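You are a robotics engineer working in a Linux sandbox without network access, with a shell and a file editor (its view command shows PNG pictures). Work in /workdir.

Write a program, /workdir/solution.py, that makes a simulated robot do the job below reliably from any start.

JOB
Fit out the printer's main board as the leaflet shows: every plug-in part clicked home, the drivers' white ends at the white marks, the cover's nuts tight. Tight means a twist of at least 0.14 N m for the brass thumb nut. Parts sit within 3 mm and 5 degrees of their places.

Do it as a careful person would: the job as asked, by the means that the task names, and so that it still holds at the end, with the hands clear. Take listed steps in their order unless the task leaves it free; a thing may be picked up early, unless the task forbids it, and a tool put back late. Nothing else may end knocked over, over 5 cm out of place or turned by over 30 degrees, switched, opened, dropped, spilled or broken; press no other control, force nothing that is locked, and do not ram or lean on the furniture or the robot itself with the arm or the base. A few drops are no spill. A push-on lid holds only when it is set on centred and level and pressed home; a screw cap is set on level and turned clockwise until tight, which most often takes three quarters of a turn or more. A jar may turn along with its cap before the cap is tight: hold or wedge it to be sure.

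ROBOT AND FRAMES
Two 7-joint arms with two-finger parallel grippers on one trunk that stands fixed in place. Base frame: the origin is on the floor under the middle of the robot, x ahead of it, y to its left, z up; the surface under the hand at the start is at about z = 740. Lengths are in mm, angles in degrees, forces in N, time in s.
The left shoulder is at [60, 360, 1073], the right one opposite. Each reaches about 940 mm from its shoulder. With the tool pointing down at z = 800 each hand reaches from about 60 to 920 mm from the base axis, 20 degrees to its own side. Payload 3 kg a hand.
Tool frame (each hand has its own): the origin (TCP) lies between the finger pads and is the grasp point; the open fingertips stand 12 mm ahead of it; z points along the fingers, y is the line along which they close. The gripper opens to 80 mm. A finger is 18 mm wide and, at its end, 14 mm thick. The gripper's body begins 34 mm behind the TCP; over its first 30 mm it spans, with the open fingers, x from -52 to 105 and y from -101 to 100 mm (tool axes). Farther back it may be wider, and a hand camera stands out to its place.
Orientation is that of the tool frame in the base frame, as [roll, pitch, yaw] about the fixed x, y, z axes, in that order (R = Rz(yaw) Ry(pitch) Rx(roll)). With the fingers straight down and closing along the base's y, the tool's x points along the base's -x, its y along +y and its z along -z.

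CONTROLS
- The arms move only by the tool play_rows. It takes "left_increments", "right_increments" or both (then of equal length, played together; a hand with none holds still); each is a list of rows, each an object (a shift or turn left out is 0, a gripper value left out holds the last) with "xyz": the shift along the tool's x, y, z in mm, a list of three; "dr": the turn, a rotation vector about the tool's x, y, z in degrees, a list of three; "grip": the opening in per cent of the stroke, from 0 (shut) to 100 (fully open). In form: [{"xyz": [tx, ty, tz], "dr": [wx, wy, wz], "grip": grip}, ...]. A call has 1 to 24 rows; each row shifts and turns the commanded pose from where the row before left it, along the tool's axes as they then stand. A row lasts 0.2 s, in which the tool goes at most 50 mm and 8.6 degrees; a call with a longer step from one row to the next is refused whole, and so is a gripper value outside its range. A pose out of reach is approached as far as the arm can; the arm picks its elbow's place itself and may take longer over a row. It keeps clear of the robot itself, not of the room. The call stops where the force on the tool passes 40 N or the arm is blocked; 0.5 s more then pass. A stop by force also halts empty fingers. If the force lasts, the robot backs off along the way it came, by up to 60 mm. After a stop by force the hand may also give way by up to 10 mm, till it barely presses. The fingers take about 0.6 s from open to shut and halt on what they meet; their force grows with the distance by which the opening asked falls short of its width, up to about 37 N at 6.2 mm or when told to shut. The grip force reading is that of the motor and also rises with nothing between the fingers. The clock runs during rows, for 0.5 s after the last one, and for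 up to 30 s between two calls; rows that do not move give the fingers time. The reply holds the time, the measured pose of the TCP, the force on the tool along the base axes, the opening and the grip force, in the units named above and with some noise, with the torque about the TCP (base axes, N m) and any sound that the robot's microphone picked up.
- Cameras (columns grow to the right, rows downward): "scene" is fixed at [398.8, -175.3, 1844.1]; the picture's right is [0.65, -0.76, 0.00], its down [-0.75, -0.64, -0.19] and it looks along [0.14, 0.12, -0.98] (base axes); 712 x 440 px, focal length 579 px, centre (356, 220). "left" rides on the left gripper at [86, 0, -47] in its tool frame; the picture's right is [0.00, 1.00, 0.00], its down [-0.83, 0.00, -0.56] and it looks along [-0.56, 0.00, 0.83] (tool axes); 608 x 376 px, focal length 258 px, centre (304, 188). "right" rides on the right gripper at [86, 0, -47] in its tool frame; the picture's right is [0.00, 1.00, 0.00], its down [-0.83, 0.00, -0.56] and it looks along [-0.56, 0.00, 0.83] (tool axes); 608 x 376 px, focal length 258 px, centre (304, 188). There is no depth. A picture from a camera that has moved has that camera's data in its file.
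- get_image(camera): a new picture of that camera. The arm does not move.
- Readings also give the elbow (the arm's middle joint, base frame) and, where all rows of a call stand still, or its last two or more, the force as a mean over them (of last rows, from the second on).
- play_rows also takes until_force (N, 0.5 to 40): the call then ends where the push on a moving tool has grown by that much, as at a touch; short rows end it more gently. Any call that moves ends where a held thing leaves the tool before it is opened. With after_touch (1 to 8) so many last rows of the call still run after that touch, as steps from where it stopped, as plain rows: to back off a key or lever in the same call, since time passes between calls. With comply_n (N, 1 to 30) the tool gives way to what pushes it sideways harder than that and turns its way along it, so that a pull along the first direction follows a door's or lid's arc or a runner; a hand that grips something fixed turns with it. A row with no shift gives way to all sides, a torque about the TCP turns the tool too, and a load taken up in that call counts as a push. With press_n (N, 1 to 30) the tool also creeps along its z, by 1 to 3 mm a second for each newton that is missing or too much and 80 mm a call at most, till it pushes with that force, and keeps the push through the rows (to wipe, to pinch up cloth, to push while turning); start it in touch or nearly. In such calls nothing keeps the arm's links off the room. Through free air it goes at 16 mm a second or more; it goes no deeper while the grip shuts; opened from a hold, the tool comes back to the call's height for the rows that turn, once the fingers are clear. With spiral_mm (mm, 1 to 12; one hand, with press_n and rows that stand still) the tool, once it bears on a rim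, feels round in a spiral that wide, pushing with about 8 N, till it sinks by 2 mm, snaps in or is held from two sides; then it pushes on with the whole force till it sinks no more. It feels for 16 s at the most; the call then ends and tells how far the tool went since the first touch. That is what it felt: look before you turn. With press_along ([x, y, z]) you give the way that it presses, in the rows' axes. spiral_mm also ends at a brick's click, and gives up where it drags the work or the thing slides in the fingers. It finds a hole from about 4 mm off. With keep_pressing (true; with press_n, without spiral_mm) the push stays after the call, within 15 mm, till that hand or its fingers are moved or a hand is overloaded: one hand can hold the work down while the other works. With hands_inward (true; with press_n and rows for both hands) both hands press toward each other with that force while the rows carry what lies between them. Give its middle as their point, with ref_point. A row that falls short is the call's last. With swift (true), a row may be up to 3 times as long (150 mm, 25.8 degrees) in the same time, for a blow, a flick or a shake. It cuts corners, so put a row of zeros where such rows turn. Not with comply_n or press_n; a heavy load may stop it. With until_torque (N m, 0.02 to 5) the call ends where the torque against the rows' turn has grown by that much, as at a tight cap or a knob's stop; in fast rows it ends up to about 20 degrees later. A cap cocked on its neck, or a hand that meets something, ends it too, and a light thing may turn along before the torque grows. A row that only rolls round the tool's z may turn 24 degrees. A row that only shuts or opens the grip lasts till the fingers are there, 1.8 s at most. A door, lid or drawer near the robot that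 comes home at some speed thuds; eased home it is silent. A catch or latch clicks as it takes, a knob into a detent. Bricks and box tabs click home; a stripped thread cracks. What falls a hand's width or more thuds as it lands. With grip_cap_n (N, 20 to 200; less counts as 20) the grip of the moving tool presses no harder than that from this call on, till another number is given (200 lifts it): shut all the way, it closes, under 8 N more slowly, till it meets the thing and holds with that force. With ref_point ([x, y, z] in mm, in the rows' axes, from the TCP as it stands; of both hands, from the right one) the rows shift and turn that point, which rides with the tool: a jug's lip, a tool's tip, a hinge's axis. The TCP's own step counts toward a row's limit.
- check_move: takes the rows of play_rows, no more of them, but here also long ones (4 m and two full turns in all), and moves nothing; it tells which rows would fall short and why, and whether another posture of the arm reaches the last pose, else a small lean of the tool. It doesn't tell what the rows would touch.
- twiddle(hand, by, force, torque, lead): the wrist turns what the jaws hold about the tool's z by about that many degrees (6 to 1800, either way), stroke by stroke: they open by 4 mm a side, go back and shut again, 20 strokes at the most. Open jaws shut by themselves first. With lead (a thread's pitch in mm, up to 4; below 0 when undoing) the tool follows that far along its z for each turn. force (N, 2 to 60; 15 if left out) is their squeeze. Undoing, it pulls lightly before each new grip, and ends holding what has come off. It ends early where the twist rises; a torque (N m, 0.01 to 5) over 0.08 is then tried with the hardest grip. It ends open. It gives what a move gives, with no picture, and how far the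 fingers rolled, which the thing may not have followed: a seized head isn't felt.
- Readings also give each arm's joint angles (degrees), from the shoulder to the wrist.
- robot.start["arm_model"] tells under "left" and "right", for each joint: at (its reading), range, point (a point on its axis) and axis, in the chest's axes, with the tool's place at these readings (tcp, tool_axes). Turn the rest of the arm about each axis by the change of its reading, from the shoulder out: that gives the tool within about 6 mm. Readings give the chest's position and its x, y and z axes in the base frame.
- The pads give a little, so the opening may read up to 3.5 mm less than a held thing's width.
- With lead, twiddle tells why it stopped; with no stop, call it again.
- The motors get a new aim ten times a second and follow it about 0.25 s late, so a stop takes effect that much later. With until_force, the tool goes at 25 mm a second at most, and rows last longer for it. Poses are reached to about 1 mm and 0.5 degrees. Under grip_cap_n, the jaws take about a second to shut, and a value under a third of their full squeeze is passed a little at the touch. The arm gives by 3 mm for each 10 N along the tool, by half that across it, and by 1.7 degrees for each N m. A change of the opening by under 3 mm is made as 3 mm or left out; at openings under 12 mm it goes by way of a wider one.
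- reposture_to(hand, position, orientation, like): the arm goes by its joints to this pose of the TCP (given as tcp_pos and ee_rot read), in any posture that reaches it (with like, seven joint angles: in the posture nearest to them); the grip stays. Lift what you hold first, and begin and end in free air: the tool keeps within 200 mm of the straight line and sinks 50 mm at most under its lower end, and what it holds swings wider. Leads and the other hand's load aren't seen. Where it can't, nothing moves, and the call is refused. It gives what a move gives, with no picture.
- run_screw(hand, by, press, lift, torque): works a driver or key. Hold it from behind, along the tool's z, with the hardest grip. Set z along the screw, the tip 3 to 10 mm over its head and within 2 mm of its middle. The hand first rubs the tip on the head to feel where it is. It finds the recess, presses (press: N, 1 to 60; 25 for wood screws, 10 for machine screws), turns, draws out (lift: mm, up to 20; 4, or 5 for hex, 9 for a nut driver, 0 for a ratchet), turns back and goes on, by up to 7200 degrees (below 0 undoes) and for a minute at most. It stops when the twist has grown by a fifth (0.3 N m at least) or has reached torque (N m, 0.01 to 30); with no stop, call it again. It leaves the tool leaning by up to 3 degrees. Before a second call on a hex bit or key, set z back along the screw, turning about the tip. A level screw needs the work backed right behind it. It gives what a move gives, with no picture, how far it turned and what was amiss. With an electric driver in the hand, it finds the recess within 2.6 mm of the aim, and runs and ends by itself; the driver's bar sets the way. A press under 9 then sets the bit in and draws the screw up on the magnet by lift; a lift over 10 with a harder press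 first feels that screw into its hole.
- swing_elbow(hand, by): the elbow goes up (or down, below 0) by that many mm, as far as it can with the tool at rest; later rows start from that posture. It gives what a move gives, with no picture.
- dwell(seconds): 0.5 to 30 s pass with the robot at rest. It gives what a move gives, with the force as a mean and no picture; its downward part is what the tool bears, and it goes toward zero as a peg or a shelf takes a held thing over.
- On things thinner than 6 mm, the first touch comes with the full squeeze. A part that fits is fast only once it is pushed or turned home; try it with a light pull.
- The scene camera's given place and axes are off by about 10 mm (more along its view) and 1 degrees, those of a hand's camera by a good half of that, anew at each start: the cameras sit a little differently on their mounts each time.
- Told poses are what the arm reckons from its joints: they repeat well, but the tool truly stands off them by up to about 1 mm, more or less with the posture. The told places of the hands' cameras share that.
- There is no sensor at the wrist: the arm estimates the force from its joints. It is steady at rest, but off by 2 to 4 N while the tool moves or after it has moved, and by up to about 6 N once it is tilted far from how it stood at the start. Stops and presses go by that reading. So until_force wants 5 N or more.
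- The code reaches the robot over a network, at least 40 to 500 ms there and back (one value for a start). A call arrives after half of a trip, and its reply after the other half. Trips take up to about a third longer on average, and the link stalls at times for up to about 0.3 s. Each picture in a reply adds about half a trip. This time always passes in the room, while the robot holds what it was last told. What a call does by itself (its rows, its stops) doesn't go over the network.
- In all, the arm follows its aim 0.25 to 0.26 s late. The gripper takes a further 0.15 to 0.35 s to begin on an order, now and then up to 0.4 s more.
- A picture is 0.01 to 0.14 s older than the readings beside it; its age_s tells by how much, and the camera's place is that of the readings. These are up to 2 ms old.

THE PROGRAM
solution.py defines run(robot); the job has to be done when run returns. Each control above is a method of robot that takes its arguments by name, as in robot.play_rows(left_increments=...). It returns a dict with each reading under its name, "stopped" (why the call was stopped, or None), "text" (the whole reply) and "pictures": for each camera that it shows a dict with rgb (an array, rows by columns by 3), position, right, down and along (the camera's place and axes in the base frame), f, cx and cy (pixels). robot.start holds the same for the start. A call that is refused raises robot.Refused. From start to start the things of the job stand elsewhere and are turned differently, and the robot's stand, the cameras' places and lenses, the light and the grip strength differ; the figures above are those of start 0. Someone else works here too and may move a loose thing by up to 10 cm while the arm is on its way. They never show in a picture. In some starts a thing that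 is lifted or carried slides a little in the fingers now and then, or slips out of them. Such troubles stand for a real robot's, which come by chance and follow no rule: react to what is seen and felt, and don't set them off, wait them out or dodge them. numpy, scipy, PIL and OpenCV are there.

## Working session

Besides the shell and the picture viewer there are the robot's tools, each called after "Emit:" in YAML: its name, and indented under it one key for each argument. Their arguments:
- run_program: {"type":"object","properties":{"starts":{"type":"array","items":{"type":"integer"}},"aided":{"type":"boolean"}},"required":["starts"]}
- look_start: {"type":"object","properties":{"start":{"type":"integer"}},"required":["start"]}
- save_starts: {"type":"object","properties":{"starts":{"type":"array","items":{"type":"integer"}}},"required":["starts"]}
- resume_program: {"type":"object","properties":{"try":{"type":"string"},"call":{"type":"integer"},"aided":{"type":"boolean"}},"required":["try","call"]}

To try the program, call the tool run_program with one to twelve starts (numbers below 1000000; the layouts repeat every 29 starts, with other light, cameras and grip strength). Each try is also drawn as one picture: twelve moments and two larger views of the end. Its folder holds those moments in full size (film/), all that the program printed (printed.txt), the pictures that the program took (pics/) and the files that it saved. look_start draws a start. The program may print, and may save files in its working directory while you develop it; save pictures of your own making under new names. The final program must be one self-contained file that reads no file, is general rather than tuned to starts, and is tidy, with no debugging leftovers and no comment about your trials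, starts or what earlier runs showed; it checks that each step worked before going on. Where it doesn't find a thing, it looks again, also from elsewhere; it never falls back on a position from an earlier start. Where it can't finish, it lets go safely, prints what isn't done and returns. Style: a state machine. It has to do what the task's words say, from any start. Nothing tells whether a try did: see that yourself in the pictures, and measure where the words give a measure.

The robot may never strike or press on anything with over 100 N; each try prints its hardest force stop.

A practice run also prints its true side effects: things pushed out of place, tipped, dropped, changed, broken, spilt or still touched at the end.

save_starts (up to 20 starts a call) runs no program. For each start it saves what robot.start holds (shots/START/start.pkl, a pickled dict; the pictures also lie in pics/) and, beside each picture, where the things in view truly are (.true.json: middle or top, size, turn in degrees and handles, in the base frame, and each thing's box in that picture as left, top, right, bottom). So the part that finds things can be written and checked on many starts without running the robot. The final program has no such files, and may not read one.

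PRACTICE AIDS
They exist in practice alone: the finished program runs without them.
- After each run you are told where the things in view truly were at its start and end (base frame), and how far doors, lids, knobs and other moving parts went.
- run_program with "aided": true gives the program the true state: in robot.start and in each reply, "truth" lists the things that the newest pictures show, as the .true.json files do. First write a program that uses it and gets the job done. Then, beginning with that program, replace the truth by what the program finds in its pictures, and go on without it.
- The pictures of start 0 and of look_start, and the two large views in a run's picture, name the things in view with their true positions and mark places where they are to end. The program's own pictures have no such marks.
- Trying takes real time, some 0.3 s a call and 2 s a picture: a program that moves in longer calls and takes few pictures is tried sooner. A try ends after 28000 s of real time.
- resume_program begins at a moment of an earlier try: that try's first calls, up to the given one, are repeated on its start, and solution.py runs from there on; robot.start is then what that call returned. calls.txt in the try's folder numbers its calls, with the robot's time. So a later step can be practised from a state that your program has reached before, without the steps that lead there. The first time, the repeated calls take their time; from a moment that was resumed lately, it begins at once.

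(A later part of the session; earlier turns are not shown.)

```bash
cd /workdir && cat src/e_job.py
```

```text
# ---------------------------------------------------------------------------------------------
# The job
# ---------------------------------------------------------------------------------------------

State = enum.Enum("State", """CALIBRATE SURVEY CHOOSE LOOK DRAG PICK HAND_OVER SET_DOWN AIM INSERT SCREW
                              CHECK PRESS_HOME SEARCH RECOVER FINISH END""")

# Sets of overview pictures: the camera's shift ahead and outward, its height and the hand's yaw outward.
OVERVIEWS = [(0, 0, 1060, 0), (40, -110, 990, -30), (-30, 70, 1010, 20), (-60, -150, 960, -70)]
# Pictures of the board for calibration: the hand's yaw outward, its pitch and the camera's distance.
BOARD_VIEWS = [(45, 0, 190), (0, 0, 190), (0, 30, 200), (-45, 30, 190), (-45, -15, 170), (-70, 0, 150), (-90, 15, 170),
               (-90, -15, 170), (-135, 0, 190), (-165, 0, 190)]
MEETING = (470.0, 0.0, 900.0)
ABOVE = 45.0
PLUG_FORCE, LIGHT_FORCE = 25.0, 10.0
LIGHT_SQUEEZE, HARD_SQUEEZE = 15.0, 60.0
# A nut is run down till it is snug. The final torques are tried in turn, since a weak grip slips before the higher ones.
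SNUG_TORQUE, FINAL_TORQUES = 0.1, (0.25, 0.25, 0.2, 0.18, 0.16, 0.15)
MOST_TRIES, MOST_SURVEYS, MOST_PUSHES = 30, 5, 2


class Job:
    """The state machine. One arm works at a time; each state's method returns the next state."""

    def __init__(self, robot):
        self.robot = robot
        readings = dict(robot.start)
        self.arms = [Arm(robot, side, readings) for side in ("left", "right")]
        self.arm = self.arms[1]
        self.world = self.planner = None
        self.part, self.views, self.plan = None, [], None    # the part in question, its close pictures, its plan
        self.load = None                                     # the held part, in the tool's frame
        self.seat, self.place = None, None                   # where it is going, and its pose there on the board
        self.doubted = False                                 # whether the last pick was broken off over a picture
        self.tight = False                                   # whether the last nut took its torque
        self.to_press = []                                   # filled sockets whose part may stand high or askew
        self.pushes = 0                                      # how often the held part has failed to go in
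        self.tries, self.surveys, self.looks = 0, 0, []      # since a part was last fitted

    def run(self):
        state = State.CALIBRATE
        while state is not State.END:
            try:
                state = getattr(self, state.name.lower())()
            except (self.robot.Refused, ValueError, cv2.error) as fault:
                print(f"{state.name} was broken off: {fault}")
                state = State.END if state is State.FINISH else State.RECOVER
        for step in filter(None, self.world.steps if self.world else STEPS):
            print(f"Not done: {len(step)} x {step[0].kind.name}")

    # ----- Helpers

    @property
    def seats(self):
        """The empty seats of the leaflet's current step."""
        return next(filter(None, self.world.steps), [])

    @property
    def holding(self):
        return self.arm.gap > 2.5 and not self.arm.said("left the tool")

    def follow_route(self, goal, opening):
        way = self.planner.route(self.arm, goal, self.load) if self.planner else [goal]
        return self.arm.move(*way, opening=opening)

    def travel(self, goal, opening=None):
        """Takes the working hand to a pose and tells whether it got there. An ill-placed arm is straightened."""
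        if self.arm.wound_up and not self.load and apart(self.arm.aim[:3, 3], goal[:3, 3]) > 150:
            self.park()
        arrived = self.follow_route(goal, opening)
        if self.arm.cramped and not self.arm.reply["stopped"]:
            self.park()
            arrived = self.follow_route(goal, opening)
        return arrived

    def park(self):
        if self.follow_route(self.arm.from_shoulder(UPRIGHT_AT), None if self.load else STROKE) or self.arm.cramped:
            self.arm.straighten()

    def use(self, arm):
        """Parks the working arm if another is to work, and goes by that arm's reckoning of the board."""
        if arm is not self.arm:
            self.park()
        self.arm = arm
        if self.world:
            self.world.board = arm.board

    def release(self):
        self.arm.grip(self.arm.gap + RELEASE + 1.0)
        self.arm.rise(ABOVE)
        self.load = None

    def overviews(self):
        """Pictures of the whole table from both hands, from other places than the last time."""
        ahead, outward, height, yaw = OVERVIEWS[self.surveys % len(OVERVIEWS)]
        self.surveys += 1
        views = []
        for arm in self.arms:
            self.use(arm)
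            for x, y in ((430, 360), (630, 360), (630, 90), (430, 90)):
                sight = hand_pose((0, 0, 0), yaw * arm.outward, 18)
                tool = shift(*((x + ahead, (y + outward) * arm.outward, height) - (sight @ arm.mount)[:3, 3])) @ sight
                if arm.slack(tool) > 0:
                    self.travel(tool, STROKE)
                    views.append(arm.look())
        return views

    def board_views(self, board):
        """Close pictures of the board from many sides, with the fingers at two openings."""
        arm, views = self.arm, []
        points = self.planner.world.obstacles(board[:3, 3], [])
        for yaw, pitch, distance in BOARD_VIEWS:
            tool = arm.viewpoint(apply(board, (-10, 0, 0)), yaw * arm.outward, pitch, distance)
            if arm.slack(tool) > 0 and tool[2, 3] > board[2, 3] + 69 and room(tool, hand_boxes(STROKE, 0), points, (0,)) > 6:
                self.travel(tool, (STROKE, 30.0)[len(views) % 2])
                views.append(arm.look())
        return views

    def looks_at(self, part):
        """How many close looks have been taken where a part is."""
        return sum(apart(point, part.centre) < 25 for point in self.looks)

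    def close_views(self, part):
        views = []
        for tool in self.planner.viewpoints(self.arm, part, self.looks_at(part)) or ():
            self.travel(tool, STROKE)
            views.append(self.arm.look())
        self.looks.append(part.centre)
        return views

    def comes_free(self):
        """Lifts what is gripped a little and tells whether it is loose. What has popped out is pressed back."""
        free = self.arm.move(shift(z=12.0) @ self.arm.aim, step=1.0, until_force=25) or not self.holding
        if self.arm.said("pop"):
            self.arm.press(PLUG_FORCE, -self.arm.tool[2, :3])
            return False
        return free

    def suspect(self, seat):
        """Notes that a part may have fallen into a seat, so that it gets a close look."""
        self.world.parts.append(Part(seat.kind, self.world.board @ seat.place))

    def tool_over_seat(self, height):
        """The tool pose that has the held part at a height over its seat."""
        return squared(self.world.board @ shift(z=height) @ self.place @ inverse(self.load.place))

    def height_over_seat(self):
        return (inverse(self.world.board) @ self.arm.tool @ self.load.place)[2, 3] - self.place[2, 3]

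    # ----- States

    def calibrate(self):
        """Finds the board, corrects both cameras and finds everything else."""
        if self.surveys >= MOST_SURVEYS:
            return State.FINISH
        views = self.overviews()
        for arm in self.arms:
            calibrate_on_pads(arm, [view for view in views if view.arm is arm])
        board = find_board(views)
        if board is None:
            return State.CALIBRATE
        self.planner = Planner(World(board, views), self.arms)
        for arm in reversed(self.arms):
            self.use(arm)
            arm.board, fit = calibrate_on_board(arm, self.board_views(board), board)
            if fit < 0.45:
                return State.CALIBRATE
        self.world = self.planner.world = World(self.arm.board, views)
        self.world.survey(views)
        return State.CHOOSE

    def survey(self):
        if self.surveys >= MOST_SURVEYS:
            return State.FINISH
        self.part, self.planner.misses = None, []
        self.world.survey(self.overviews())
        seat = self.seats[self.surveys % len(self.seats)]
        if len(self.world.loose(seat.kind)) < len(self.seats):
            self.suspect(seat)
        return State.CHOOSE

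    def choose(self):
        """Decides on the next part and its way. It is picked only right after a close look by the same hand."""
        if self.to_press and not self.world.strays():
            return State.PRESS_HOME
        self.tries += 1
        if not self.seats or self.tries > MOST_TRIES:
            return State.FINISH
        kind = self.seats[0].kind
        known = self.world.loose(kind)
        if len(known) < len(self.seats) and not self.surveys:
            return State.SURVEY
        self.plan = self.planner.choose(self.seats, self.part, self.arm, self.part and self.looks_at(self.part) > 2)
        if self.plan and self.plan.part is self.part and self.plan.grasp.arm is self.arm:
            return State.DRAG if self.plan.way is Way.DRAGGED else State.PICK
        if self.plan:
            self.part = self.plan.part
            self.use(self.plan.grasp.arm)
            return State.LOOK
        alike = [part for part in self.world.parts if part.kind.colour == kind.colour and not part.fit]
        if not alike:
            return State.SURVEY
        self.part = min(alike, key=lambda part: (part.kind is not kind, part.share))
        self.use(min(self.arms, key=lambda arm: apart(arm.shoulder, self.part.centre)))
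        return State.LOOK

    def look(self):
        """Takes two close pictures of a part and its surroundings."""
        world, expected = self.world, self.part
        if not self.planner.viewpoints(self.arm, expected):
            self.use(self.planner.other(self.arm))
        self.part, self.views = None, self.close_views(expected)
        if not self.views:
            return State.SURVEY
        world.take_in(self.views, expected.centre)
        self.part = world.find_again(expected, self.views)
        return State.CHOOSE

    def drag(self):
        """Sets the shut fingertips on a part and draws it into the open."""
        arm, touch, pull = self.plan.grasp
        if self.travel(shift(z=ABOVE) @ touch, 0.0) and arm.reach(shift(z=6.0) @ touch):
            arm.lower(8.0, 6)
            arm.press(LIGHT_FORCE, UP)
            arm.move(shift(*pull) @ arm.aim, step=2.0, press_n=LIGHT_FORCE)
        arm.rise(ABOVE)
        self.planner.misses.append(touch)
        self.part = self.part.moved(shift(*pull / 2))
        return State.LOOK

    def pick(self):
        """Makes sure from just above that the part is still there, grips it and lifts it."""
        arm, part, grasp = self.arm, self.part, self.plan.grasp
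        if not self.travel(shift(z=ABOVE) @ grasp.tool, grasp.opening):
            return State.LOOK
        view, arm.snapped = arm.look(), False
        self.doubted = not self.doubted and share_of(part.kind.shape, part.place, [view]) < 0.15
        if self.doubted:
            return State.LOOK
        seen = settle(part, self.views + [view], self.world)
        change = seen.place @ inverse(part.place)
        tool = shift(*(seen.centre - part.centre)) @ turned(grasp.tool, rotation_vector(change)[2])
        tool = shift(z=max(0.0, self.world.table + 0.5 - lowest(tool, FINGER_BOXES[:1]))) @ tool
        drop = np.clip(seen.top + 4.0 - lowest(tool, FINGER_BOXES[:1]), 5.0, ABOVE)
        if arm.reach(shift(z=drop) @ tool):
            arm.lower(drop, 10)
        sunk = self.world.seat_under(seen, self.seats)
        if not sunk and self.world.over_board(seen.centre) and any(self.world.steps[:-1]):
            self.to_press += [seat for seat in self.world.plugged_in_near(seen.centre)
                              if not any(seat is other for other in self.to_press)]
        if arm.tool[2, 3] < tool[2, 3] + 2.5:
            anyhow = self.plan.way is Way.ASIDE and not sunk
            arm.grip(0.0, gently=anyhow)
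            held = inverse(arm.tool) @ change @ grasp.tool @ grasp.held
            if (max(part.kind.size.min() - 3.5, 2.5 if anyhow else 0.6 * grasp.width) < arm.gap < grasp.width + 2.0
                    and (sunk or not self.world.over_board(part.centre) or self.comes_free())):
                self.world.parts.remove(part)
                self.part, self.load, self.pushes = None, gripped(part.kind, held), 0
                if sunk:
                    self.seat, self.place = sunk
                    return State.INSERT
                if self.holding:
                    arm.rise(ABOVE, step=15.0)
                onward = {Way.TO_SEAT: State.AIM, Way.TO_OTHER_HAND: State.HAND_OVER, Way.ASIDE: State.SET_DOWN}
                return onward[self.plan.way] if self.holding else State.SEARCH
            arm.grip(grasp.opening)
        self.planner.misses.append(grasp.tool)
        arm.rise(ABOVE)
        return State.LOOK

    def hand_over(self):
        """Offers the top of a part to the other hand, which looks at it and takes it."""
        giver, taker, kind = self.arm, self.planner.other(self.arm), self.load.kind
        hold = taker_hold(kind, self.load.place)
        spread_angle = np.degrees(np.arccos(np.clip((self.load.place @ hold)[2, 2], -1, 1)))
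        meeting = hand_pose(MEETING + UP * max(0.0, spread_angle - 100.0), -90.0 * giver.outward, -spread_angle / 2)
        arrived = self.travel(meeting)
        if not (arrived and self.holding):
            return State.SET_DOWN if self.holding else State.SEARCH
        offered = Part(kind, taker.board @ inverse(giver.board) @ giver.tool @ self.load.place)
        width, views = giver.gap + 1.0, []
        for backs in ((140.0, 60.0), (25.0,)):
            arrived = arrived and taker.move(*(squared(offered.place @ hold @ shift(z=-back)) for back in backs),
                                             opening=width + 12.0)
            views.append(taker.look())
            offered = find_offered(offered, views, giver)
        goal = squared(offered.place @ hold)
        if arrived and offered.share > 0.2 and taker.reach(goal @ shift(z=-14.0)):
            taker.move(taker.aim @ shift(z=14.0), until_force=8)
            taker.grip(0.0)
        taken = width - 7.0 < taker.gap < width + 3.0
        if taken:
            self.load = gripped(kind, inverse(taker.tool) @ offered.place)
        keeper, leaver = (taker, giver) if taken else (giver, taker)
        leaver.grip(width + 12.0)
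        leaver.move(leaver.aim @ shift(z=-25.0), leaver.aim @ shift(z=-140.0), step=30.0)
        self.arm, load, self.load = leaver, self.load, None
        self.use(keeper)
        self.load = load
        return State.SEARCH if not self.holding else State.AIM if taken else State.SET_DOWN

    def set_down(self):
        """Puts the held part down at a free spot. If it touches early at two spots, it has slid in the fingers."""
        arm, load = self.arm, self.load
        for leeway in (8.0, ABOVE, ABOVE):
            spot = self.planner.spot(arm, load, self.seats)
            if spot is None:
                return State.FINISH
            arrived = self.travel(shift(z=ABOVE) @ spot) and self.holding
            if arrived:
                arm.lower(ABOVE, 7)
            if not self.holding:
                return State.SEARCH
            self.world.parts.append(Part(load.kind, spot @ load.place).on_floor(self.world.table))
            if arrived and arm.tool[2, 3] < spot[2, 3] + leeway:
                self.release()
                return State.CHOOSE
        return State.FINISH

    def aim(self):
        """Brings the held part over its seat, sees how it sits in the hand and lowers it till it touches."""
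        arm, kind = self.arm, self.load.kind
        self.tries += 1
        fitting = ready_to_fit(kind, self.load.place) and self.planner.fitting(arm, kind, self.load.place, self.seats)
        if not fitting or self.tries > MOST_TRIES:
            return State.SET_DOWN
        self.seat, self.place = fitting
        self.world.board = arm.board
        arrived = self.travel(self.tool_over_seat(self.seat.entry + 14.0))
        if not (arrived and self.holding):
            return State.SET_DOWN if self.holding else State.SEARCH
        view, arm.snapped = arm.look(), False
        self.load = find_in_hand(self.load, view)
        self.world.board = find_board_again(self.world, view, self.load)
        if not ready_to_fit(kind, self.load.place):
            return State.SET_DOWN
        if arm.reach(self.tool_over_seat(self.seat.entry + 3.5), until_force=8):
            arm.move(shift(z=-self.seat.entry - 6.0) @ arm.aim, step=3.0, until_force=7)
        if self.holding and self.height_over_seat() > self.seat.entry + 4.0:
            self.suspect(self.seat)
            return State.SET_DOWN
        return State.INSERT if self.holding else State.SEARCH

    def insert(self):
        """Pushes the held part into its socket or on to its post, feeling for it if need be."""
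        arm, kind = self.arm, self.load.kind
        force, down = PLUG_FORCE if kind in PLUG_INS else LIGHT_FORCE, -self.load.place[:3, 2]
        caught = False

        def home():
            return caught if kind is NUT else arm.snapped if kind in PLUG_INS else self.height_over_seat() < 4.0

        if kind in PLUG_INS or kind is not NUT and not home():
            arm.press(force, down)
        if self.holding and not home():
            caught = arm.feel(force, down)
        if self.holding and kind in PLUG_INS and home() and arm.reply["stopped"]:
            arm.press(LIGHT_FORCE, down)
        if self.holding and not home() and arm.move(shift(z=30.0) @ arm.tool, until_force=20):
            self.pushes += 1
            if self.pushes < MOST_PUSHES:
                return State.AIM
            self.suspect(self.seat)
            return State.SET_DOWN
        return State.SEARCH if not self.holding else State.SCREW if kind is NUT else State.CHECK

    def screw(self):
        """Runs a nut down its post with a light grip and tightens it with the hardest."""
        arm, over_post = self.arm, apply(self.world.board @ self.place, (0, 0, NUT.hold + 1.0))

        def twist(angle, squeeze, torque):
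            rose = arm.twiddle(angle, squeeze, torque)
            arm.reach(hand_pose(over_post, yaw_of(arm.tool)))
            return rose

        self.load = None
        for _ in range(4):
            if twist(800, LIGHT_SQUEEZE, SNUG_TORQUE):
                break
        self.tight = any(twist(300, HARD_SQUEEZE, torque) for torque in FINAL_TORQUES)
        arm.rise(ABOVE)
        arm.unwind()
        return State.CHECK

    def check(self):
        """Lets go of a fitted part and sees whether it sits in its place, in doubt from further sides."""
        kind, seated = self.seat.kind, self.world.board @ self.place

        def in_place(part):
            return part.share > 0.2 and part.fit > 0.2 and abs(part.place[2, 3] - seated[2, 3]) < 2.5

        if self.load:
            self.release()
        self.views = [self.arm.look()]
        part = find_fitted(kind, seated, self.views)
        if not in_place(part):
            self.views += self.close_views(part)
            part = find_fitted(kind, seated, self.views)
        self.world.board = self.arm.board
        if in_place(part):
            if kind is NUT and not self.tight:
                print("Not done: a nut is on its post, but not known to be tight")
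            if kind in PLUG_INS:
                self.to_press.append(self.seat)
            self.world.add_fitted(self.seat, self.place)
            self.tries, self.surveys, self.looks, self.planner.misses = 0, 0, [], []
            return State.CHOOSE
        self.part = part
        if part.share > 0.4 and part.fit > 0.3:
            self.world.parts.append(part)
            return State.CHOOSE
        return State.LOOK

    def press_home(self):
        """Pushes flat on a plug-in part, which can click in askew or be lifted when one next to it is picked up."""
        arm, touch = self.planner.pressing(self.to_press.pop(), self.arm)
        self.use(arm)
        if self.travel(shift(z=15.0) @ touch, 0.0) and arm.reach(shift(z=8.0) @ touch):
            arm.lower(10.0, 7)
            arm.press(PLUG_FORCE, UP)
        arm.rise(ABOVE)
        self.part = None
        return State.CHOOSE

    def search(self):
        """Looks for a part that has left the fingers, first where that happened."""
        lost = Part(self.load.kind, self.arm.tool @ self.load.place)
        self.part, self.load, self.surveys = lost.on_floor(self.world.floor_at(lost.centre)), None, 0
        return State.LOOK

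    def recover(self):
        """Goes on after a state was broken off."""
        self.tries, self.part = self.tries + 2, None
        for arm in self.arms:
            arm.aim = arm.tool
        if self.tries > MOST_TRIES:
            return State.FINISH
        return State.SET_DOWN if self.load else State.CHOOSE if self.world else State.CALIBRATE

    def finish(self):
        """Puts down what is still held and takes both hands out of the way."""
        if self.load:
            self.arm.move(at_height(self.arm.aim, self.world.table + FINGERTIP), until_force=7)
            self.release()
        self.park()
        return State.END


def run(robot):
    Job(robot).run()
```

```bash
cd /workdir && ls runs | tail -30 | tr '\n' ' ' && echo && grep -l "leant\|was blocked" runs/*/trace.txt runs/*/calls.txt 2>/dev/null | head -30; ls runs/044_start74; cat dev/logwrap.py dev/devrun.py; cat dev/calls.py
```

```text
033_start23 034_start26 035_start26 036_start30 037_start26 038_start32 038_start33 038_start35 038_start38 038_start40 038_start43 038_start44 038_start45 038_start46 038_start47 038_start48 038_start52 039_start48 040_start49 040_start50 040_start51 040_start53 040_start54 040_start55 040_start56 040_start74 041_start53 042_start50 043_start51 044_start74 
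runs/024_start17/trace.txt
runs/044_start74/trace.txt
calls.txt
film
film.png
log.pkl
pics
printed.txt
solution.py
trace.txt


# ======== development wrapper: logs calls and pictures ========
import pickle as _pickle, time as _time, os as _os
class _Spy:
    def __init__(s, robot):
        s._r = robot; s.start = robot.start; s.Refused = robot.Refused; s.n = 0; s.last = robot.start; s.tag = ''; s.hook = lambda *a: None
        s.f = open('log.pkl', 'wb')
        st = {k: v for k, v in robot.start.items() if k != 'pictures'}
        st['pictures'] = {c: {k: (np.array(v) if k == 'rgb' else v) for k, v in dict(p).items()} for c, p in robot.start['pictures'].items()}
        _pickle.dump({'call': 'start', 'reply': st}, s.f)
    def note(s, **k):
        _pickle.dump({'call': 'note', **k}, s.f); s.f.flush()
    def __getattr__(s, name):
        def call(**k):
            r = getattr(s._r, name)(**k); s.n += 1
            d = {a: b for a, b in r.items() if a != 'pictures'}
            if name == 'get_image':
                d['pictures'] = {c: {a: (cv2.imencode('.png', np.array(b))[1] if a == 'rgb' else b) for a, b in dict(p).items()} for c, p in r['pictures'].items()}
            _pickle.dump({'call': name, 'n': s.n, 'args': k, 'reply': d, 'tag': s.tag}, s.f); s.f.flush()
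            s.hook(name, k, r)
            return r
        return call


# ======== development only: trace of the states ========
np.set_printoptions(suppress=True, linewidth=200, precision=1)
def _pp(place):
    return '%s y%.0f t%.0f' % (place[:3, 3].round(1), heading(place[:3, 0]) if abs(place[2, 2]) > .7 else heading(place[:3, 2]), np.degrees(np.arccos(np.clip(place[2, 2], -1, 1))))
def _held(p):
    return '%s p%.1f' % (p.place[:3, 3].round(1), np.degrees(np.arctan2(p.place[0, 2], -p.place[2, 2])))
def _trace(robot):
    out = open('trace.txt', 'w')
    def say(*a): print(*a, file=out, flush=True)
    def wrap_state(name):
        f = getattr(Job, name)
        def g(self):
            robot.tag = name; n0 = robot.n; c0 = _time.process_time(); before = self.load
            robot.note(state=name, n=n0, arm=self.arm.side, mounts=[a.mount for a in self.arms], boards=[a.board for a in self.arms],
                       board=self.world and self.world.board, load=self.load and (self.load.kind.name, self.load.place),
                       part=self.part and (self.part.kind.name, self.part.place), place=self.place,
                       parts=self.world and [(p.kind.name, p.place) for p in self.world.parts],
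                       prisms=self.world and [tuple(p) for p in self.world.assembly.prisms] if name in ('aim', 'check', 'look', 'survey', 'choose') else None,
                       furniture=self.world and (self.world.leaflet, self.world.tray), steps=self.world and [[s.place for s in st] for st in self.world.steps])
            r = f(self); x = ''
            if name in ('calibrate', 'survey') and self.world: x = '%d parts %s' % (len(self.world.parts), [_pp(a.board) for a in self.arms])
            if name == 'choose' and self.plan and self.seats and self.plan.way is Way.DRAGGED: x = '%s %s DRAG %s' % (self.plan.part.kind.name, self.plan.part.centre.round(), self.plan.grasp.pull.round())
            elif name == 'choose' and self.plan and self.seats: x = '%s %s %s o%.0f p%.0f' % (self.plan.part.kind.name, self.plan.part.centre.round(), self.plan.way.name, self.plan.grasp.opening - self.plan.grasp.width, pitch_of(self.plan.grasp.tool)) + ' c%.0f' % self.plan.cost
            if name in ('look', 'check') and self.part: x = '%s %s s%.2f f%.2f' % (self.part.kind.name, _pp(self.part.place), self.part.share, self.part.fit)
            if name in ('pick', 'hand_over', 'aim') and self.load: x = 'gap %.1f held %s s%.2f f%.2f' % (self.arm.gap, _held(self.load), self.load.share, self.load.fit)
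            if name == 'aim' and self.load: x += ' seat %s board %s' % (self.place[:2, 3], (self.world.board - self.arm.board)[:3, 3].round(2))
            if name == 'screw': x = 'tight %s' % self.tight
            if name == 'insert' and self.load: x = 'off %s' % ((inverse(self.world.board) @ self.arm.tool @ self.load.place - self.place)[:3, 3].round(1))
            say('%4d t%4.0f c%4.1f %s%4.0f %s>%s %s' % (n0, self.arm.reply['t'], _time.process_time() - c0, self.arm.side[0], self.arm.joints[2], name, r.name, x))
            return r
        setattr(Job, name, g)
    for s in State:
        if s.name != 'END': wrap_state(s.name.lower())
    def wrap_fn(name, show):
        f = globals()[name]
        def g(*a, **k):
            r = f(*a, **k); say('        ', name, show(r, *a)); return r
        globals()[name] = g
    wrap_fn('find_offered', lambda r, p, *a: 'd %s rot %s s%.2f f%.2f' % ((r.centre - p.centre).round(1), rotation_vector(r.place @ inverse(p.place)).round(1), r.share, r.fit))
    wrap_fn('find_fitted', lambda r, k, p, *a: 'd %s s%.2f f%.2f' % ((r.place - p)[:3, 3].round(1), r.share, r.fit))
    wrap_fn('calibrate_on_board', lambda r, a, v, *b: '%d views fit %.2f' % (len(v), r[1]))
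    def odd(name, k, r):
        text = [l for l in r['text'].split('\n') if not l.startswith(('left_', 'right_', 'chest', 't:')) and 'joints allow' not in l and 'so far' not in l and 'truth' not in l]
        if text and name not in ('get_image', 'swing_elbow'):
            side = k.get('hand') or ('left' if 'left_increments' in k else 'right')
            say('        ', robot.n, name, {a: b for a, b in k.items() if a in ('by', 'torque', 'press_n', 'spiral_mm')}, r[side + '_tcp_pos'], ' | '.join(text)[:260])
    robot.hook = odd
def run(robot):
    t0 = _time.time()
    robot = _Spy(robot); _trace(robot)
    job = Job(robot); job.run()
    print('real %.0f cpu %.0f calls %d' % (_time.time() - t0, _time.process_time(), robot.n))
import sys; sys.path.insert(0,'/workdir/dev')
import pickle,numpy as np
from scipy.spatial.transform import Rotation as R
np.set_printoptions(suppress=True,linewidth=200,precision=1)
f=open(f'/workdir/runs/{sys.argv[1]}/log.pkl','rb'); a,b=int(sys.argv[2]),int(sys.argv[3])
while True:
    try: e=pickle.load(f)
    except Exception: break
    if e['call']=='note' and a<=e['n']<=b: print('--',e['state'])
    if e['call'] in('start','note') or not a<=e['n']<=b: continue
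    k=e['args']; r=e['reply']
    if e['call']=='get_image': print(e['n'],'pic',k['camera']); continue
    s=k.get('hand') or ('left' if 'left_increments' in k else 'right'); rows=k.get(s+'_increments',[])
    tot=np.sum([x.get('xyz',[0,0,0]) for x in rows],0) if rows else ''
    text=[l for l in r['text'].split('\n') if not l.startswith(('left_','right_','chest','t:')) and 'joints allow' not in l and 'stops so far' not in l]
    print(e['n'],s[0],len(rows),tot,[round(x['grip']*.8) for x in rows if 'grip' in x] or '',{x:y for x,y in k.items() if 'incr' not in x and x not in('hand','press_along')} or '','t',r['t'],r[s+'_tcp_pos'],r[s+'_ee_rot'],'F',r[s+'_wrist_force'],'g',r[s+'_finger_gap'],r[s+'_joint angles'] if len(sys.argv)>4 else '',' | '.join(text)[:200])
```

```bash
cd /workdir && cat src/b4_world.py src/b3_scene.py
```

```text
# ---------------------------------------------------------------------------------------------
# What is known of the table
# ---------------------------------------------------------------------------------------------

class World:
    """The board with what is fitted to it, the tray, the leaflet and the loose parts."""

    def __init__(self, board, views):
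        self.board = board
        self.leaflet, self.tray = find_leaflet(views, board), find_tray(views, board)
        if self.leaflet is None:
            self.leaflet = board @ shift(170, 0, -BOARD_HEIGHT) @ LEAFLET_LEAN
        self.assembly, self.parts = BOARD, []
        self.steps = STEPS      # the empty seats, step by step

    @property
    def table(self):
        return self.board[2, 3] - BOARD_HEIGHT

    def add_fitted(self, seat, place):
        self.assembly = Shape(self.assembly.prisms + moved(seat.kind.shape.prisms, place), 3.0)
        self.steps = [[other for other in step if other is not seat] for step in self.steps]

    def plugged_in_near(self, point):
        """The filled sockets next to a point."""
        return [seat for step, empty in zip(STEPS, self.steps) for seat in step
                if seat.kind in PLUG_INS and not any(seat is other for other in empty)
                and np.linalg.norm(apply(self.board @ seat.place, seat.kind.middle) - point) < 42]

    def kinds_of(self, colour):
        """The kinds of small part of a colour that are still to be fitted."""
        kinds = [step[0].kind for step in self.steps if step]
        return [kind for kind in kinds if kind is not COVER and (kind.colour == colour or colour == VIOLET and kind is DRIVER)]

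    def loose(self, kind):
        return [part for part in self.parts if part.kind is kind]

    def strays(self):
        return [part for part in self.parts if self.over_board(part.centre)]

    def over_board(self, points):
        return (abs(apply(inverse(self.board), points)[..., :2]) < (70, 95)).all(-1)

    def seat_under(self, part, seats):
        """The seat that a part has sunk into, and the part's pose on the board once it is home; or None."""
        for seat in seats:
            offset = inverse(self.board @ seat.place) @ part.place
            angle, period = heading(offset[:3, 0]), part.kind.period
            spin = period * round(angle / period) if period else angle
            if (seat.kind is part.kind and np.hypot(*offset[:2, 3]) < 3.0 and offset[2, 3] < seat.entry + 1.0
                    and offset[2, 2] > 0.99 and abs(angle - spin) < 8.0):
                return seat, seat.place @ turn(z=spin)
        return None

    def furniture(self):
        """The shapes and poses of all that is not a loose part."""
        things = [(self.assembly, self.board), (LEAFLET, self.leaflet), (TRAY, self.tray)]
        return [(shape, place) for shape, place in things if place is not None]

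    def obstacles(self, centre, without):
        """Points on all things round a place, but for some parts."""
        things = self.furniture() + [(part.kind.rough, part.place) for part in self.parts if part not in without]
        points = np.concatenate([apply(place, shape.points) for shape, place in things])
        distances = np.linalg.norm(points[:, :2] - centre[:2], axis=1)
        return points[distances < 50 + 5 * np.minimum(points[:, 2] - self.table, 25) + 0.5 * (points[:, 2] - self.table)]

    def floor_at(self, points, inset=0.0):
        """The height at which a part would rest at some points."""
        floor = self.table + 0.0 * points[..., 2]
        for shape, place in self.furniture():
            for prism in shape.prisms if shape is not LEAFLET else ():
                if np.ptp(prism.outline, axis=0).min() > 90:
                    over = (abs(apply(inverse(place), points)[..., :2]) < prism.outline.max(0) - inset).all(-1)
                    floor = np.maximum(floor, over * (place[2, 3] + prism.high))
        return floor

    def clearance(self, part):
        """How far a part is above what it could rest on."""
        points = apply(part.place, part.kind.rough.points)
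        return (points[:, 2] - self.floor_at(points, 2.5)).min()

    def ceiling_at(self, points):
        """The height up to which a part may lie at some points."""
        near_board = (abs(apply(inverse(self.board), points)[..., :2]) < (80, 105)).all(-1)
        return np.where(near_board, self.board[2, 3] + max(prism.high for prism in self.assembly.prisms if prism.colour != ANY) + 20,
                        self.table + 30)

    def before_leaflet(self, point):
        """How far a point of the table lies in front of the leaflet's foot."""
        return (self.leaflet[:2, 3] - point[..., :2]) @ unit(self.leaflet[:2, 0])

    def in_work_area(self, points):
        along, across = apply(inverse(self.leaflet), points)[..., 1], points[..., 1] - self.board[1, 3]
        beside = (abs(along) > 215) & (along > -370)
        return (beside | (self.before_leaflet(points) > 2)) & (across > -480) & (across < 590)

    def unexplained(self, views, parts):
        """Copies of views without the evidence that the board and some loose parts account for."""
        views = [view.copy() for view in views]
        for view in views:
            view.tell_greens_apart(self.board)
            view.explain(self.assembly.prisms[len(PLATES):], self.board)
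            for part in parts:
                view.cover_up(part)
        return views

    def take_in(self, views, middle):
        """Replaces what is known of the small parts round a point by what close views show there."""
        def in_sight(part):
            return (abs(part.centre - middle)[:2] < 122).all() and all(view.clear[view.cells(part.centre)] for view in views)

        sure = [part for part in self.parts if part.kind is COVER
                or part.fit and in_sight(part) and share_of(part.kind.shape, part.place, views) > 0.8 * max(part.share, 0.7)]
        found = list(filter(in_sight, find_small_parts(self.unexplained(views, sure), middle[:2] - 130, (260, 260), self, True)))
        self.parts = found + [part for part in self.parts if part in sure or not (
            in_sight(part) or any(apart(part.centre, other.centre) < 10 for other in found))]

    def find_again(self, expected, views):
        """The part that close views show where one was expected, exactly placed; or None."""
        if expected.kind is COVER:
            cover = find_cover(self.unexplained(views, []), expected.centre[:2] - 130, (260, 260), self)
            self.parts = [part for part in self.parts if part.kind is not COVER] + [cover] * bool(cover)
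            return cover if cover and apart(cover.centre, expected.centre) < 30 else None
        alike = [part for part in self.parts if part.kind.colour == expected.kind.colour and apart(part.centre, expected.centre) < 30]
        rough = min(alike, key=lambda part: apart(part.centre, expected.centre), default=expected)
        self.parts = [part for part in self.parts if part is not rough]
        views = self.unexplained(views, [part for part in self.parts if part.fit or part.share > 0.7])
        exact = examine(rough, views, self)
        found = [exact] if exact and exact.credible else []
        sunk = None if expected.fit else self.find_sunk(expected, views)
        if sunk and not any(part.share > 0.6 and apart(part.centre, sunk.centre) < 15 for part in found):
            found = [sunk] + [part for part in found if apart(part.centre, sunk.centre) >= 15]
        self.parts += found
        return next(iter(found), None)

    def find_sunk(self, expected, views):
        """A part that stands or leans in an empty socket near where it was expected, though of its colour; or None."""
        for seat in itertools.chain(*self.steps):
            place = self.board @ seat.place
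            if seat.kind is expected.kind and apart(place[:3, 3], expected.centre) < 14:
                leaning = [place @ shift(z=seat.entry) @ turn(*lean) @ shift(z=2.0 - seat.entry)
                           for lean in ((10, 0), (-10, 0), (0, 10), (0, -10)) if seat.kind in PLUG_INS]
                options = [find_fitted(seat.kind, option, views) for option in [place] + leaning]
                part = max(options, key=lambda option: option.share + option.fit - 0.1 * (option is not options[0]))
                return part if part.share > -0.15 and part.share + part.fit > 0.47 else None
        return None

    def survey(self, views):
        """Finds all loose parts anew."""
        corner = np.array([280.0, self.board[1, 3] - 490])
        size = (720, 1100)
        cover = find_cover(self.unexplained(views, []), corner, size, self) if any(self.steps[:-1]) else None
        self.parts = [cover] if cover else []
        self.parts += find_small_parts(self.unexplained(views, self.parts), corner, size, self, False)


# ---------------------------------------------------------------------------------------------
# Finding things in pictures
# ---------------------------------------------------------------------------------------------

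TABLE_ABOUT = 740.0
SEARCH_HEIGHTS, FAN_HEIGHTS = (4, 11, 18, 27, 36, 45, 55, 65, 75, 88), (20, 40, 60, 80)


def from_above(views, corner, size, z, cell, blur):
    """The mean evidence for each colour on a level plane, and the plane's points. Rows run along x."""
    x, y = np.meshgrid(*(corner[k] + np.arange(0, size[k], cell) for k in (0, 1)), indexing="ij")
    points = np.stack([x, y, np.full_like(x, z)], -1)
    total, seen = np.zeros(x.shape + (len(GAIN),), np.float32), np.zeros(x.shape, np.float32)
    for view in views:
        cells = view.cells(points)
        total += view.evidence[cells]
        seen += view.clear[cells]
    mean = total / (np.maximum(seen, 2)[..., None] * (GAIN - CLAIM))
    return cv2.blur(mean, tuple(int(side / cell) // 2 * 2 + 1 for side in blur[::-1])), points


def highest(values, points):
    return points[np.unravel_index(np.argmax(values), values.shape)]


def seeing(views, point, count):
    """The views that have a point nearest to their middle."""
    return sorted(views, key=lambda view: np.linalg.norm(view.pixels(point) - view.centre))[:count]


def find_board(views):
    """The rough pose of the board, or None."""
    maps = [from_above(views, (300, -500), (700, 1000), TABLE_ABOUT + 8, 4.0, (side, side)) for side in (120, 230)]
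    middle = highest((maps[0][0] - maps[1][0])[..., GREEN], maps[0][1]) + UP * (BOARD_HEIGHT - 8)
    views = seeing(views, middle, 2)
    place = shift(*middle)
    for yaws, reach, step in ((range(0, 180, 15), 32, 8), (range(0, 360, 180), 8, 4), (range(-9, 10, 3), 6, 3)):
        _, share, place = best_place(BOARD, [turned(place, yaw) for yaw in yaws], views, level_offsets(reach, step))
    return place if share > 0.4 else None


def pad_sightings(arm, views):
    return [(view, PadLines(view.gap), lambda values: inverse(arm.mount @ nudge(values)), np.ones_like(view.clear))
            for view in views]


def calibrate_on_pads(arm, views):
    """Corrects the place of an arm's camera by where it sees the open fingers."""
    mean = cv2.GaussianBlur(np.mean([view.rgb.mean(2) for view in views], 0), (0, 0), 1.5)
    contrast = np.sqrt(np.hypot(*np.gradient(mean)))
    told, fits = arm.told_mount, []
    points = apply(inverse(told), PadLines(views[0].gap).edges[0][::5])
    for depths in np.arange(-30, 30, 1.5).reshape(8, -1):
        offsets = np.array([level_offsets(18, 0.9) + UP * depth for depth in depths])
        scores = [View.sample(contrast, views[0].pixels(points - layer[:, None], np.eye(4))).sum(1) for layer in offsets]
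        arm.mount = told @ shift(*highest(np.array(scores), offsets))
        values, fit = fit_edges(pad_sightings(arm, views), [2, 2, 2, 0.01, 0.01, 0.3], (5.0, 3.0, 2.0))
        fits.append((fit, arm.mount @ nudge(values)))
    arm.mount = max(fits, key=lambda result: result[0])[1]


def calibrate_on_board(arm, views, board):
    """Corrects the aim of an arm's camera; returns the board's pose as this arm reckons it, and the fit."""
    for steps in ((4, 4, 2, 2), (1, 1, 0.5)):
        board = climb(BOARD, board, views, np.eye(3), steps)
        board = best_place(BOARD, [turned(board, yaw) for yaw in range(-4, 5)], views, level_offsets(1, 1))[2]

    def board_before(view):
        return lambda values: inverse(view.camera @ nudge(values)) @ board @ shift(*values[6:9]) @ turn(z=values[9])

    sightings = [(view, BOARD, board_before(view), view.clear) for view in views] + pad_sightings(arm, views)
    values, share = fit_edges(sightings, [2, 2, 2, 1, 1, 1, 5, 5, 5, 2], (7.0, 5.0, 4.0, 3.0, 2.0, 2.0))
    arm.mount = arm.mount @ nudge(values)
    return board @ shift(*values[6:9]) @ turn(z=values[9]), share


def fit_place(shape, place, views, spreads, reaches, masks=None):
    """Shifts a shape along, and turns it about, the base's axes till its edges fit. Gives its pose and the fit."""
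    middle = apply(place, shape.corners).mean(0)

    def moved_by(values):
        return shift(*middle) @ nudge(values) @ shift(*-middle) @ place

    def before(view):
        to_camera = inverse(view.camera)
        return lambda values: to_camera @ moved_by(values)

    masks = masks or [view.clear for view in views]
    values, share = fit_edges([(view, shape, before(view), mask) for view, mask in zip(views, masks)], spreads, reaches)
    return moved_by(values), share


def find_leaflet(views, board):
    """The pose of the leaflet, or None. Behind the board, the table ends at the white margin of its foot."""
    votes, points = from_above(views, board[:2, 3] + (80, -350), (260, 700), board[2, 3] - BOARD_HEIGHT, 2.0, (2, 2))
    pale, middle = votes[..., PALE], np.array(votes.shape[1::-1]) / 2
    lines = []
    for yaw in np.arange(-15.0, 15.1, 0.5):
        to_level = cv2.getRotationMatrix2D(tuple(middle), -yaw, 1.0)
        level = cv2.warpAffine(pale, to_level, pale.shape[::-1], borderMode=cv2.BORDER_REPLICATE)
        bands = cv2.blur(level, (211, 5))
        steps = bands[5:] - bands[:-5]
        row, column = np.unravel_index(steps.argmax(), steps.shape)
        foot = cv2.invertAffineTransform(to_level) @ (column, row + 2.5, 1)
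        lines.append((steps[row, column], yaw, points[0, 0] + 2.0 * np.r_[foot[::-1], 0]))
    step, yaw, foot = max(lines, key=lambda line: line[0])
    return shift(*foot) @ turn(z=yaw) @ LEAFLET_LEAN if step > 0.5 else None


def find_tray(views, board):
    """The pose of the tray, which lies to the left of the board, or None."""
    level = board[2, 3] - BOARD_HEIGHT
    votes, points = from_above(views, board[:2, 3] + (-200, 100), (400, 400), level + 6, 4.0, (100, 170))
    place = at_height(shift(*highest(votes[..., PALE], points)), level)
    views = seeing(views, place[:3, 3], 4)
    for yaws, reach, step in ((range(-40, 41, 10), 24, 8), (range(-6, 7, 2), 6, 3)):
        _, share, place = best_place(TRAY, [turned(place, yaw) for yaw in yaws], views, level_offsets(reach, step))
    return fit_place(TRAY, place, views, [4, 4, 0.1, 0.01, 0.01, 3], (5.0, 3.0, 2.0))[0] if share > 0.3 else None


class Part:
    """A loose part where it was last seen."""

    def __init__(self, kind, place, score=0.0, share=1.0, fit=0.0):
        self.kind, self.place, self.score, self.share, self.fit = kind, place, score, share, fit

    @property
    def centre(self):
        return apply(self.place, self.kind.middle)

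    @property
    def bottom(self):
        return apply(self.place, self.kind.shape.corners)[:, 2].min()

    @property
    def top(self):
        return apply(self.place, self.kind.shape.corners)[:, 2].max()

    @property
    def upright(self):
        return self.place[2, 2] > 0.8

    @property
    def credible(self):
        """Whether its colours, or else its edges, show that it is there."""
        return self.share > 0.3 and self.fit > 0.2 or self.share > 0.1 and self.fit > 0.55

    @property
    def certain(self):
        """Whether colours and edges leave no doubt about its pose."""
        return self.share > 0.75 and self.fit > 0.55

    def lies_like(self, other):
        """Whether another part of the kind has about the same pose."""
        cosines = np.diag(inverse(self.place) @ other.place)[:3]
        along = abs(cosines[2]) if self.kind is SLEEVE else cosines[2]
        across = {0: 1.0, 180: abs(cosines[0]), 360: cosines[0]}[self.kind.period]
        return min(along, across) > 0.94 and np.linalg.norm(self.centre - other.centre) < 4.0

    def moved(self, change):
        """The part shifted by a pose's position and turned by its rotation about its own middle."""
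        return Part(self.kind, shift(*self.centre) @ change @ shift(*-self.centre) @ self.place)

    def levelled(self):
        """The part turned on to its nearest face, and the angle of that turn."""
        if self.kind.period or abs(self.place[2, 2]) > 0.7:
            axis = np.argmax(abs(self.place[2, :3]))
            upward = self.place[:3, axis] * np.sign(self.place[2, axis])
        else:
            upward = unit(UP - self.place[2, 2] * self.place[:3, 2])
        lean = np.degrees(np.arccos(min(upward[2], 1.0)))
        return self.moved(turn(*lean * unit(np.cross(upward, UP)))), lean

    def on_floor(self, floor):
        """The part as it comes to rest at a height."""
        level = self.levelled()[0]
        return level.moved(shift(z=floor - level.bottom))

    def stances(self):
        """The poses that the part cannot be told apart in. Lying, a round part has its y level."""
        if self.kind.period:
            return [self.place @ turn(z=angle) for angle in range(0, 360, self.kind.period)]
        if abs(self.place[2, 2]) > 0.7:
            return [self.place @ turn(z=angle) for angle in range(0, 360, 15)]
        place = self.place @ turn(z=heading(self.place[2]))
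        ends = [place] + [place @ shift(z=self.kind.size[2]) @ turn(x=180)] * (self.kind is SLEEVE)
        return [end @ turn(z=angle) for end in ends for angle in (0, 180)]


def resting(kind, rotation, point):
    """The pose of a part that is turned in a given way and rests on a point."""
    place = rotation @ shift(*-kind.middle)
    return shift(*point) @ shift(z=-apply(place, kind.shape.corners)[:, 2].min()) @ place


def guesses(kinds, views, point, all_rests):
    """Poses of parts resting near a point, the one that suits the colours best first."""
    found = []
    for kind in kinds:
        for rest in kind.rests if all_rests else kind.rests[:2]:
            period = kind.period if rest[2, 2] ** 2 > 0.5 else 180 if kind is SLEEVE else 360
            for first in range(0, max(period, 1), 90):
                places = [resting(kind, turn(z=yaw) @ rest, point) for yaw in range(first, first + 90, 18 if period else 90)]
                score, share, place = best_place(kind.rough, places, views, level_offsets(8, 2.7))
                found.append((score, kind, period, place))
    parts = []
    for _, kind, period, place in sorted(found, key=lambda item: -item[0])[:8]:
        options = [(climb(kind.rough, shift(z=rise) @ place, views, np.eye(3)[:2], (2.0, 2.0, 1.0)), 1 - 0.03 * rise)
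                   for rise in (0, 3, 6)]
        place, trust = max(options, key=lambda option: agreement(kind.rough, option[0], views)[0] * option[1])
        middle = shift(*apply(place, kind.middle))
        places = [middle @ turn(z=yaw) @ inverse(middle) @ place for yaw in (range(-12, 13, 6) if period else (0,))]
        score, share, place = best_place(kind.shape, places, views, level_offsets(1.0, 1.0))
        parts.append(Part(kind, place, score * trust, share))
    return sorted(parts, key=lambda part: -part.score)


def tumbled(kinds, views, point, colour, floor, count):
    """Unlike poses of parts that lie anyhow at a point, the one that suits the colours best first."""
    parts = []
    for kind in kinds:
        unlike = []
        for place in tumble(kind.rough, views, point, colour, floor):
            part = Part(kind, place)
            if len(unlike) < count and not any(part.lies_like(other) for other in unlike):
                score, most = agreement(kind.shape, place, views)
                unlike.append(Part(kind, place, score[0], score[0] / most[0]))
        parts += unlike
    return sorted(parts, key=lambda part: -part.score)


def settle(part, views, world):
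    """Fits a part to the edges of close pictures; one that lies about flat on its floor is laid on it."""
    kind = part.kind
    place, fit = fit_place(kind.shape, part.place, views, [3, 3, 3, 6, 6, 10], (5.0, 4.0, 3.0, 2.0, 2.0))
    level, lean = Part(kind, place).levelled()
    height = world.clearance(level)
    for drop, leeway in ((height, 0.1), (0.0, 1.0)) if lean < 12.0 and abs(height) < 4.0 else ():
        flat, flat_fit = fit_place(kind.shape, shift(z=-drop) @ level.place, views, [2, 2, leeway, 0.001, 0.001, 5],
                                   (3.0, 2.0, 2.0))
        if flat_fit > fit - 0.12:
            place, fit = flat, flat_fit
            break
    score, most = agreement(kind.shape, place, views)
    height, lean = world.clearance(Part(kind, place)), Part(kind, place).levelled()[1]
    doubt = np.interp(height, (-5.0, -1.5, 1.0, 6.0), (0.6, 0.0, 0.0, 0.1)) + 0.05 * (lean > 6.0)
    return Part(kind, place, score[0] * (0.3 + fit) * (1 - doubt), score[0] / most[0], fit)


def find_small_parts(views, corner, size, world, all_rests):
    """The small parts in a rectangle of the table, roughly placed. The views' evidence is used up."""
    maps = [from_above(views, corner, size, world.table + height, 3.0, (9, 9)) for height in SEARCH_HEIGHTS]
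    votes, points = (np.array(values) for values in zip(*maps))
    votes[(points[..., 2] > world.ceiling_at(points)) | ~world.in_work_area(points)] = -1.0
    found = []
    for colour in filter(world.kinds_of, (RED, ORANGE, YELLOW, GREEN, BLUE, VIOLET)):
        layer = cv2.GaussianBlur(votes[..., colour].max(0), (0, 0), 1.0)
        peaks = (layer > (0.0 if colour == VIOLET else 0.12)) & (layer == cv2.dilate(layer, np.ones((7, 7), np.uint8)))
        for row, column in np.argwhere(peaks):
            point = highest(votes[:, row, column, colour], points[:, row, column])
            kinds, near, floor = world.kinds_of(colour), seeing(views, point, 3), world.floor_at(point)
            options = guesses(kinds, near, np.r_[point[:2], floor], all_rests or colour == VIOLET)[:1]
            if options[0].share < 0.6:
                options += tumbled(kinds, near, point, colour, floor, 1)
            found.append(max(options, key=lambda option: option.score))
    parts = []
    for part in sorted(found, key=lambda part: -part.share):
        if share_of(part.kind.shape, part.place, seeing(views, part.centre, 3)) > 0.3 and world.in_work_area(part.centre):
            parts.append(part)
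            for view in views:
                view.cover_up(part)
    return parts


def examine(part, views, world):
    """The exact kind and pose of a roughly known small part."""
    kinds, floor = world.kinds_of(part.kind.colour), world.floor_at(part.centre)

    def best_of(options):
        return [settle(option, views, world) for option in options if option.score >= 0.6 * abs(options[0].score)]

    found = best_of(guesses(kinds, views, np.r_[part.centre[:2], floor], True))
    if not found or not max(found, key=lambda option: option.score).certain:
        found += best_of(tumbled(kinds, views, part.centre, part.kind.colour, floor, 8))
    return max(found, key=lambda option: option.score, default=None)


def find_cover(views, corner, size, world):
    """The cover in a rectangle of the table, or None. Its fan shows the place, its clear plate the turn."""
    maps = [from_above(views, corner, size, world.table + height, 4.0, (side, side))
            for height in FAN_HEIGHTS for side in (36, 80)]
    votes, points = (np.array(values) for values in zip(*maps))
    votes, points = (votes[::2] - votes[1::2])[..., DARK], points[::2]
    point = highest(votes * (world.in_work_area(points) & (world.over_board(points) | (points[..., 2] < world.table + 50))), points)
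    views = seeing(views, point, 3)

    def fitted(place, spreads, angles):
        fits = [fit_place(COVER.shape, place @ turn(z=angle), views, spreads, (8.0, 5.0, 3.0, 2.0, 2.0)) for angle in angles]
        return [Part(COVER, place, share=share_of(COVER.shape, place, views), fit=fit) for place, fit in fits]

    places = [shift(*point[:2], world.table) @ turn(z=yaw) for yaw in range(0, 90, 6)]
    flat = best_place(COVER.rough, places, views, level_offsets(12, 2))[2]
    options = fitted(flat, [3, 3, 0.3, 0.001, 0.001, 5], (-5, 0, 5, 85, 90, 95))
    if max(option.fit for option in options) < 0.6:
        for place in tumble(COVER.rough, views, point, DARK, world.table, 0.75)[:6]:
            place = fit_place(FAN, place, views, [3, 3, 3, 6, 6, 6], (5.0, 4.0, 3.0, 2.0, 2.0))[0]
            options += fitted(place, [2, 2, 2, 3, 3, 3], (0, 90))
    cover = max(options, key=lambda option: option.fit + 0.5 * option.share)
    return cover if cover.share > 0.3 and cover.fit > 0.2 else None


def gripped(kind, held):
    """A part in the tool's frame, after the pads have squared and centred it."""
    sideways = turn(x=90)
    place = inverse(sideways) @ Part(kind, sideways @ held).levelled()[0].place
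    points = apply(place, kind.shape.points)
    between = points[(abs(points[:, 0]) < 9.0) & (points[:, 2] < max(11.0, points[:, 2].min() + 1)), 1]
    return Part(kind, shift(y=-(between.min() + between.max()) / 2) @ place if len(between) else place)


def find_in_hand(load, view):
    """A held part, in the tool's frame, as the hand's camera shows it. It may have slid or swung between the pads."""
    kind, to_camera = load.kind, inverse(view.arm.mount)
    options = []
    for slide, swing in [(slide, 0) for slide in (0, -3, 3, 6, 9)] + list(itertools.product((0, 4), (-25, -10, 10, 25))):
        def slid(values):
            return shift(*values[:3]) @ shift(z=7) @ turn(y=swing + values[3]) @ shift(z=slide - 7) @ load.place

        spreads = [0.3, 0.3, 2, 4] if swing else [0.01, 0.3, 1.5, 0.01]
        values, fit = fit_edges([(view, kind.shape, lambda values: to_camera @ slid(values), view.clear)], spreads)
        part = Part(kind, slid(values), share=share_of(kind.shape, view.tool @ slid(values), [view]), fit=fit)
        doubt = 0.02 * abs(slide + values[2]) + (0.25 if swing else 0.08 if slide else 0.0)
        if not swing or abs(swing + values[3]) > 10.0:
            options.append((part.fit + max(part.share, 0.5) - doubt, part))
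    return max(options, key=lambda option: option[0])[1]


def find_offered(part, views, giver):
    """A part in the fingers of one hand as the other hand's camera shows it."""
    masks = [view.clear * view.without_fingers(giver.tool, giver.gap) for view in views]
    place, fit = fit_place(part.kind.shape, part.place, views, [1.5, 1.5, 1.5, 4, 1, 1], (6.0, 4.0, 3.0, 2.0, 2.0), masks)
    return Part(part.kind, place, share=share_of(part.kind.shape, place, views), fit=fit)


def find_board_again(world, view, load):
    """The pose of the board as a close picture shows it past a held part."""
    mask = view.clear * ~view.silhouette(load.kind.shape.prisms, view.tool @ load.place, 3)
    return fit_place(world.assembly, world.board, [view], [1, 1, 0.02, 0.001, 0.001, 0.02], (4.0, 3.0, 2.0), [mask])[0]


def find_fitted(kind, place, views):
    """A part at or above its seat, as pictures show it."""
    options = []
    for rise in (0, 4, 7, 10):
        found, fit = fit_place(kind.shape, shift(z=rise) @ place, views, [0.3, 0.3, 0.7, 0.1, 0.1, 0.1], (3.0, 2.0, 2.0))
        options.append((Part(kind, found, share=share_of(kind.shape, found, views), fit=fit), 0.15 * (rise != 0)))
    return max(options, key=lambda option: option[0].fit + option[0].share - option[1])[0]
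```

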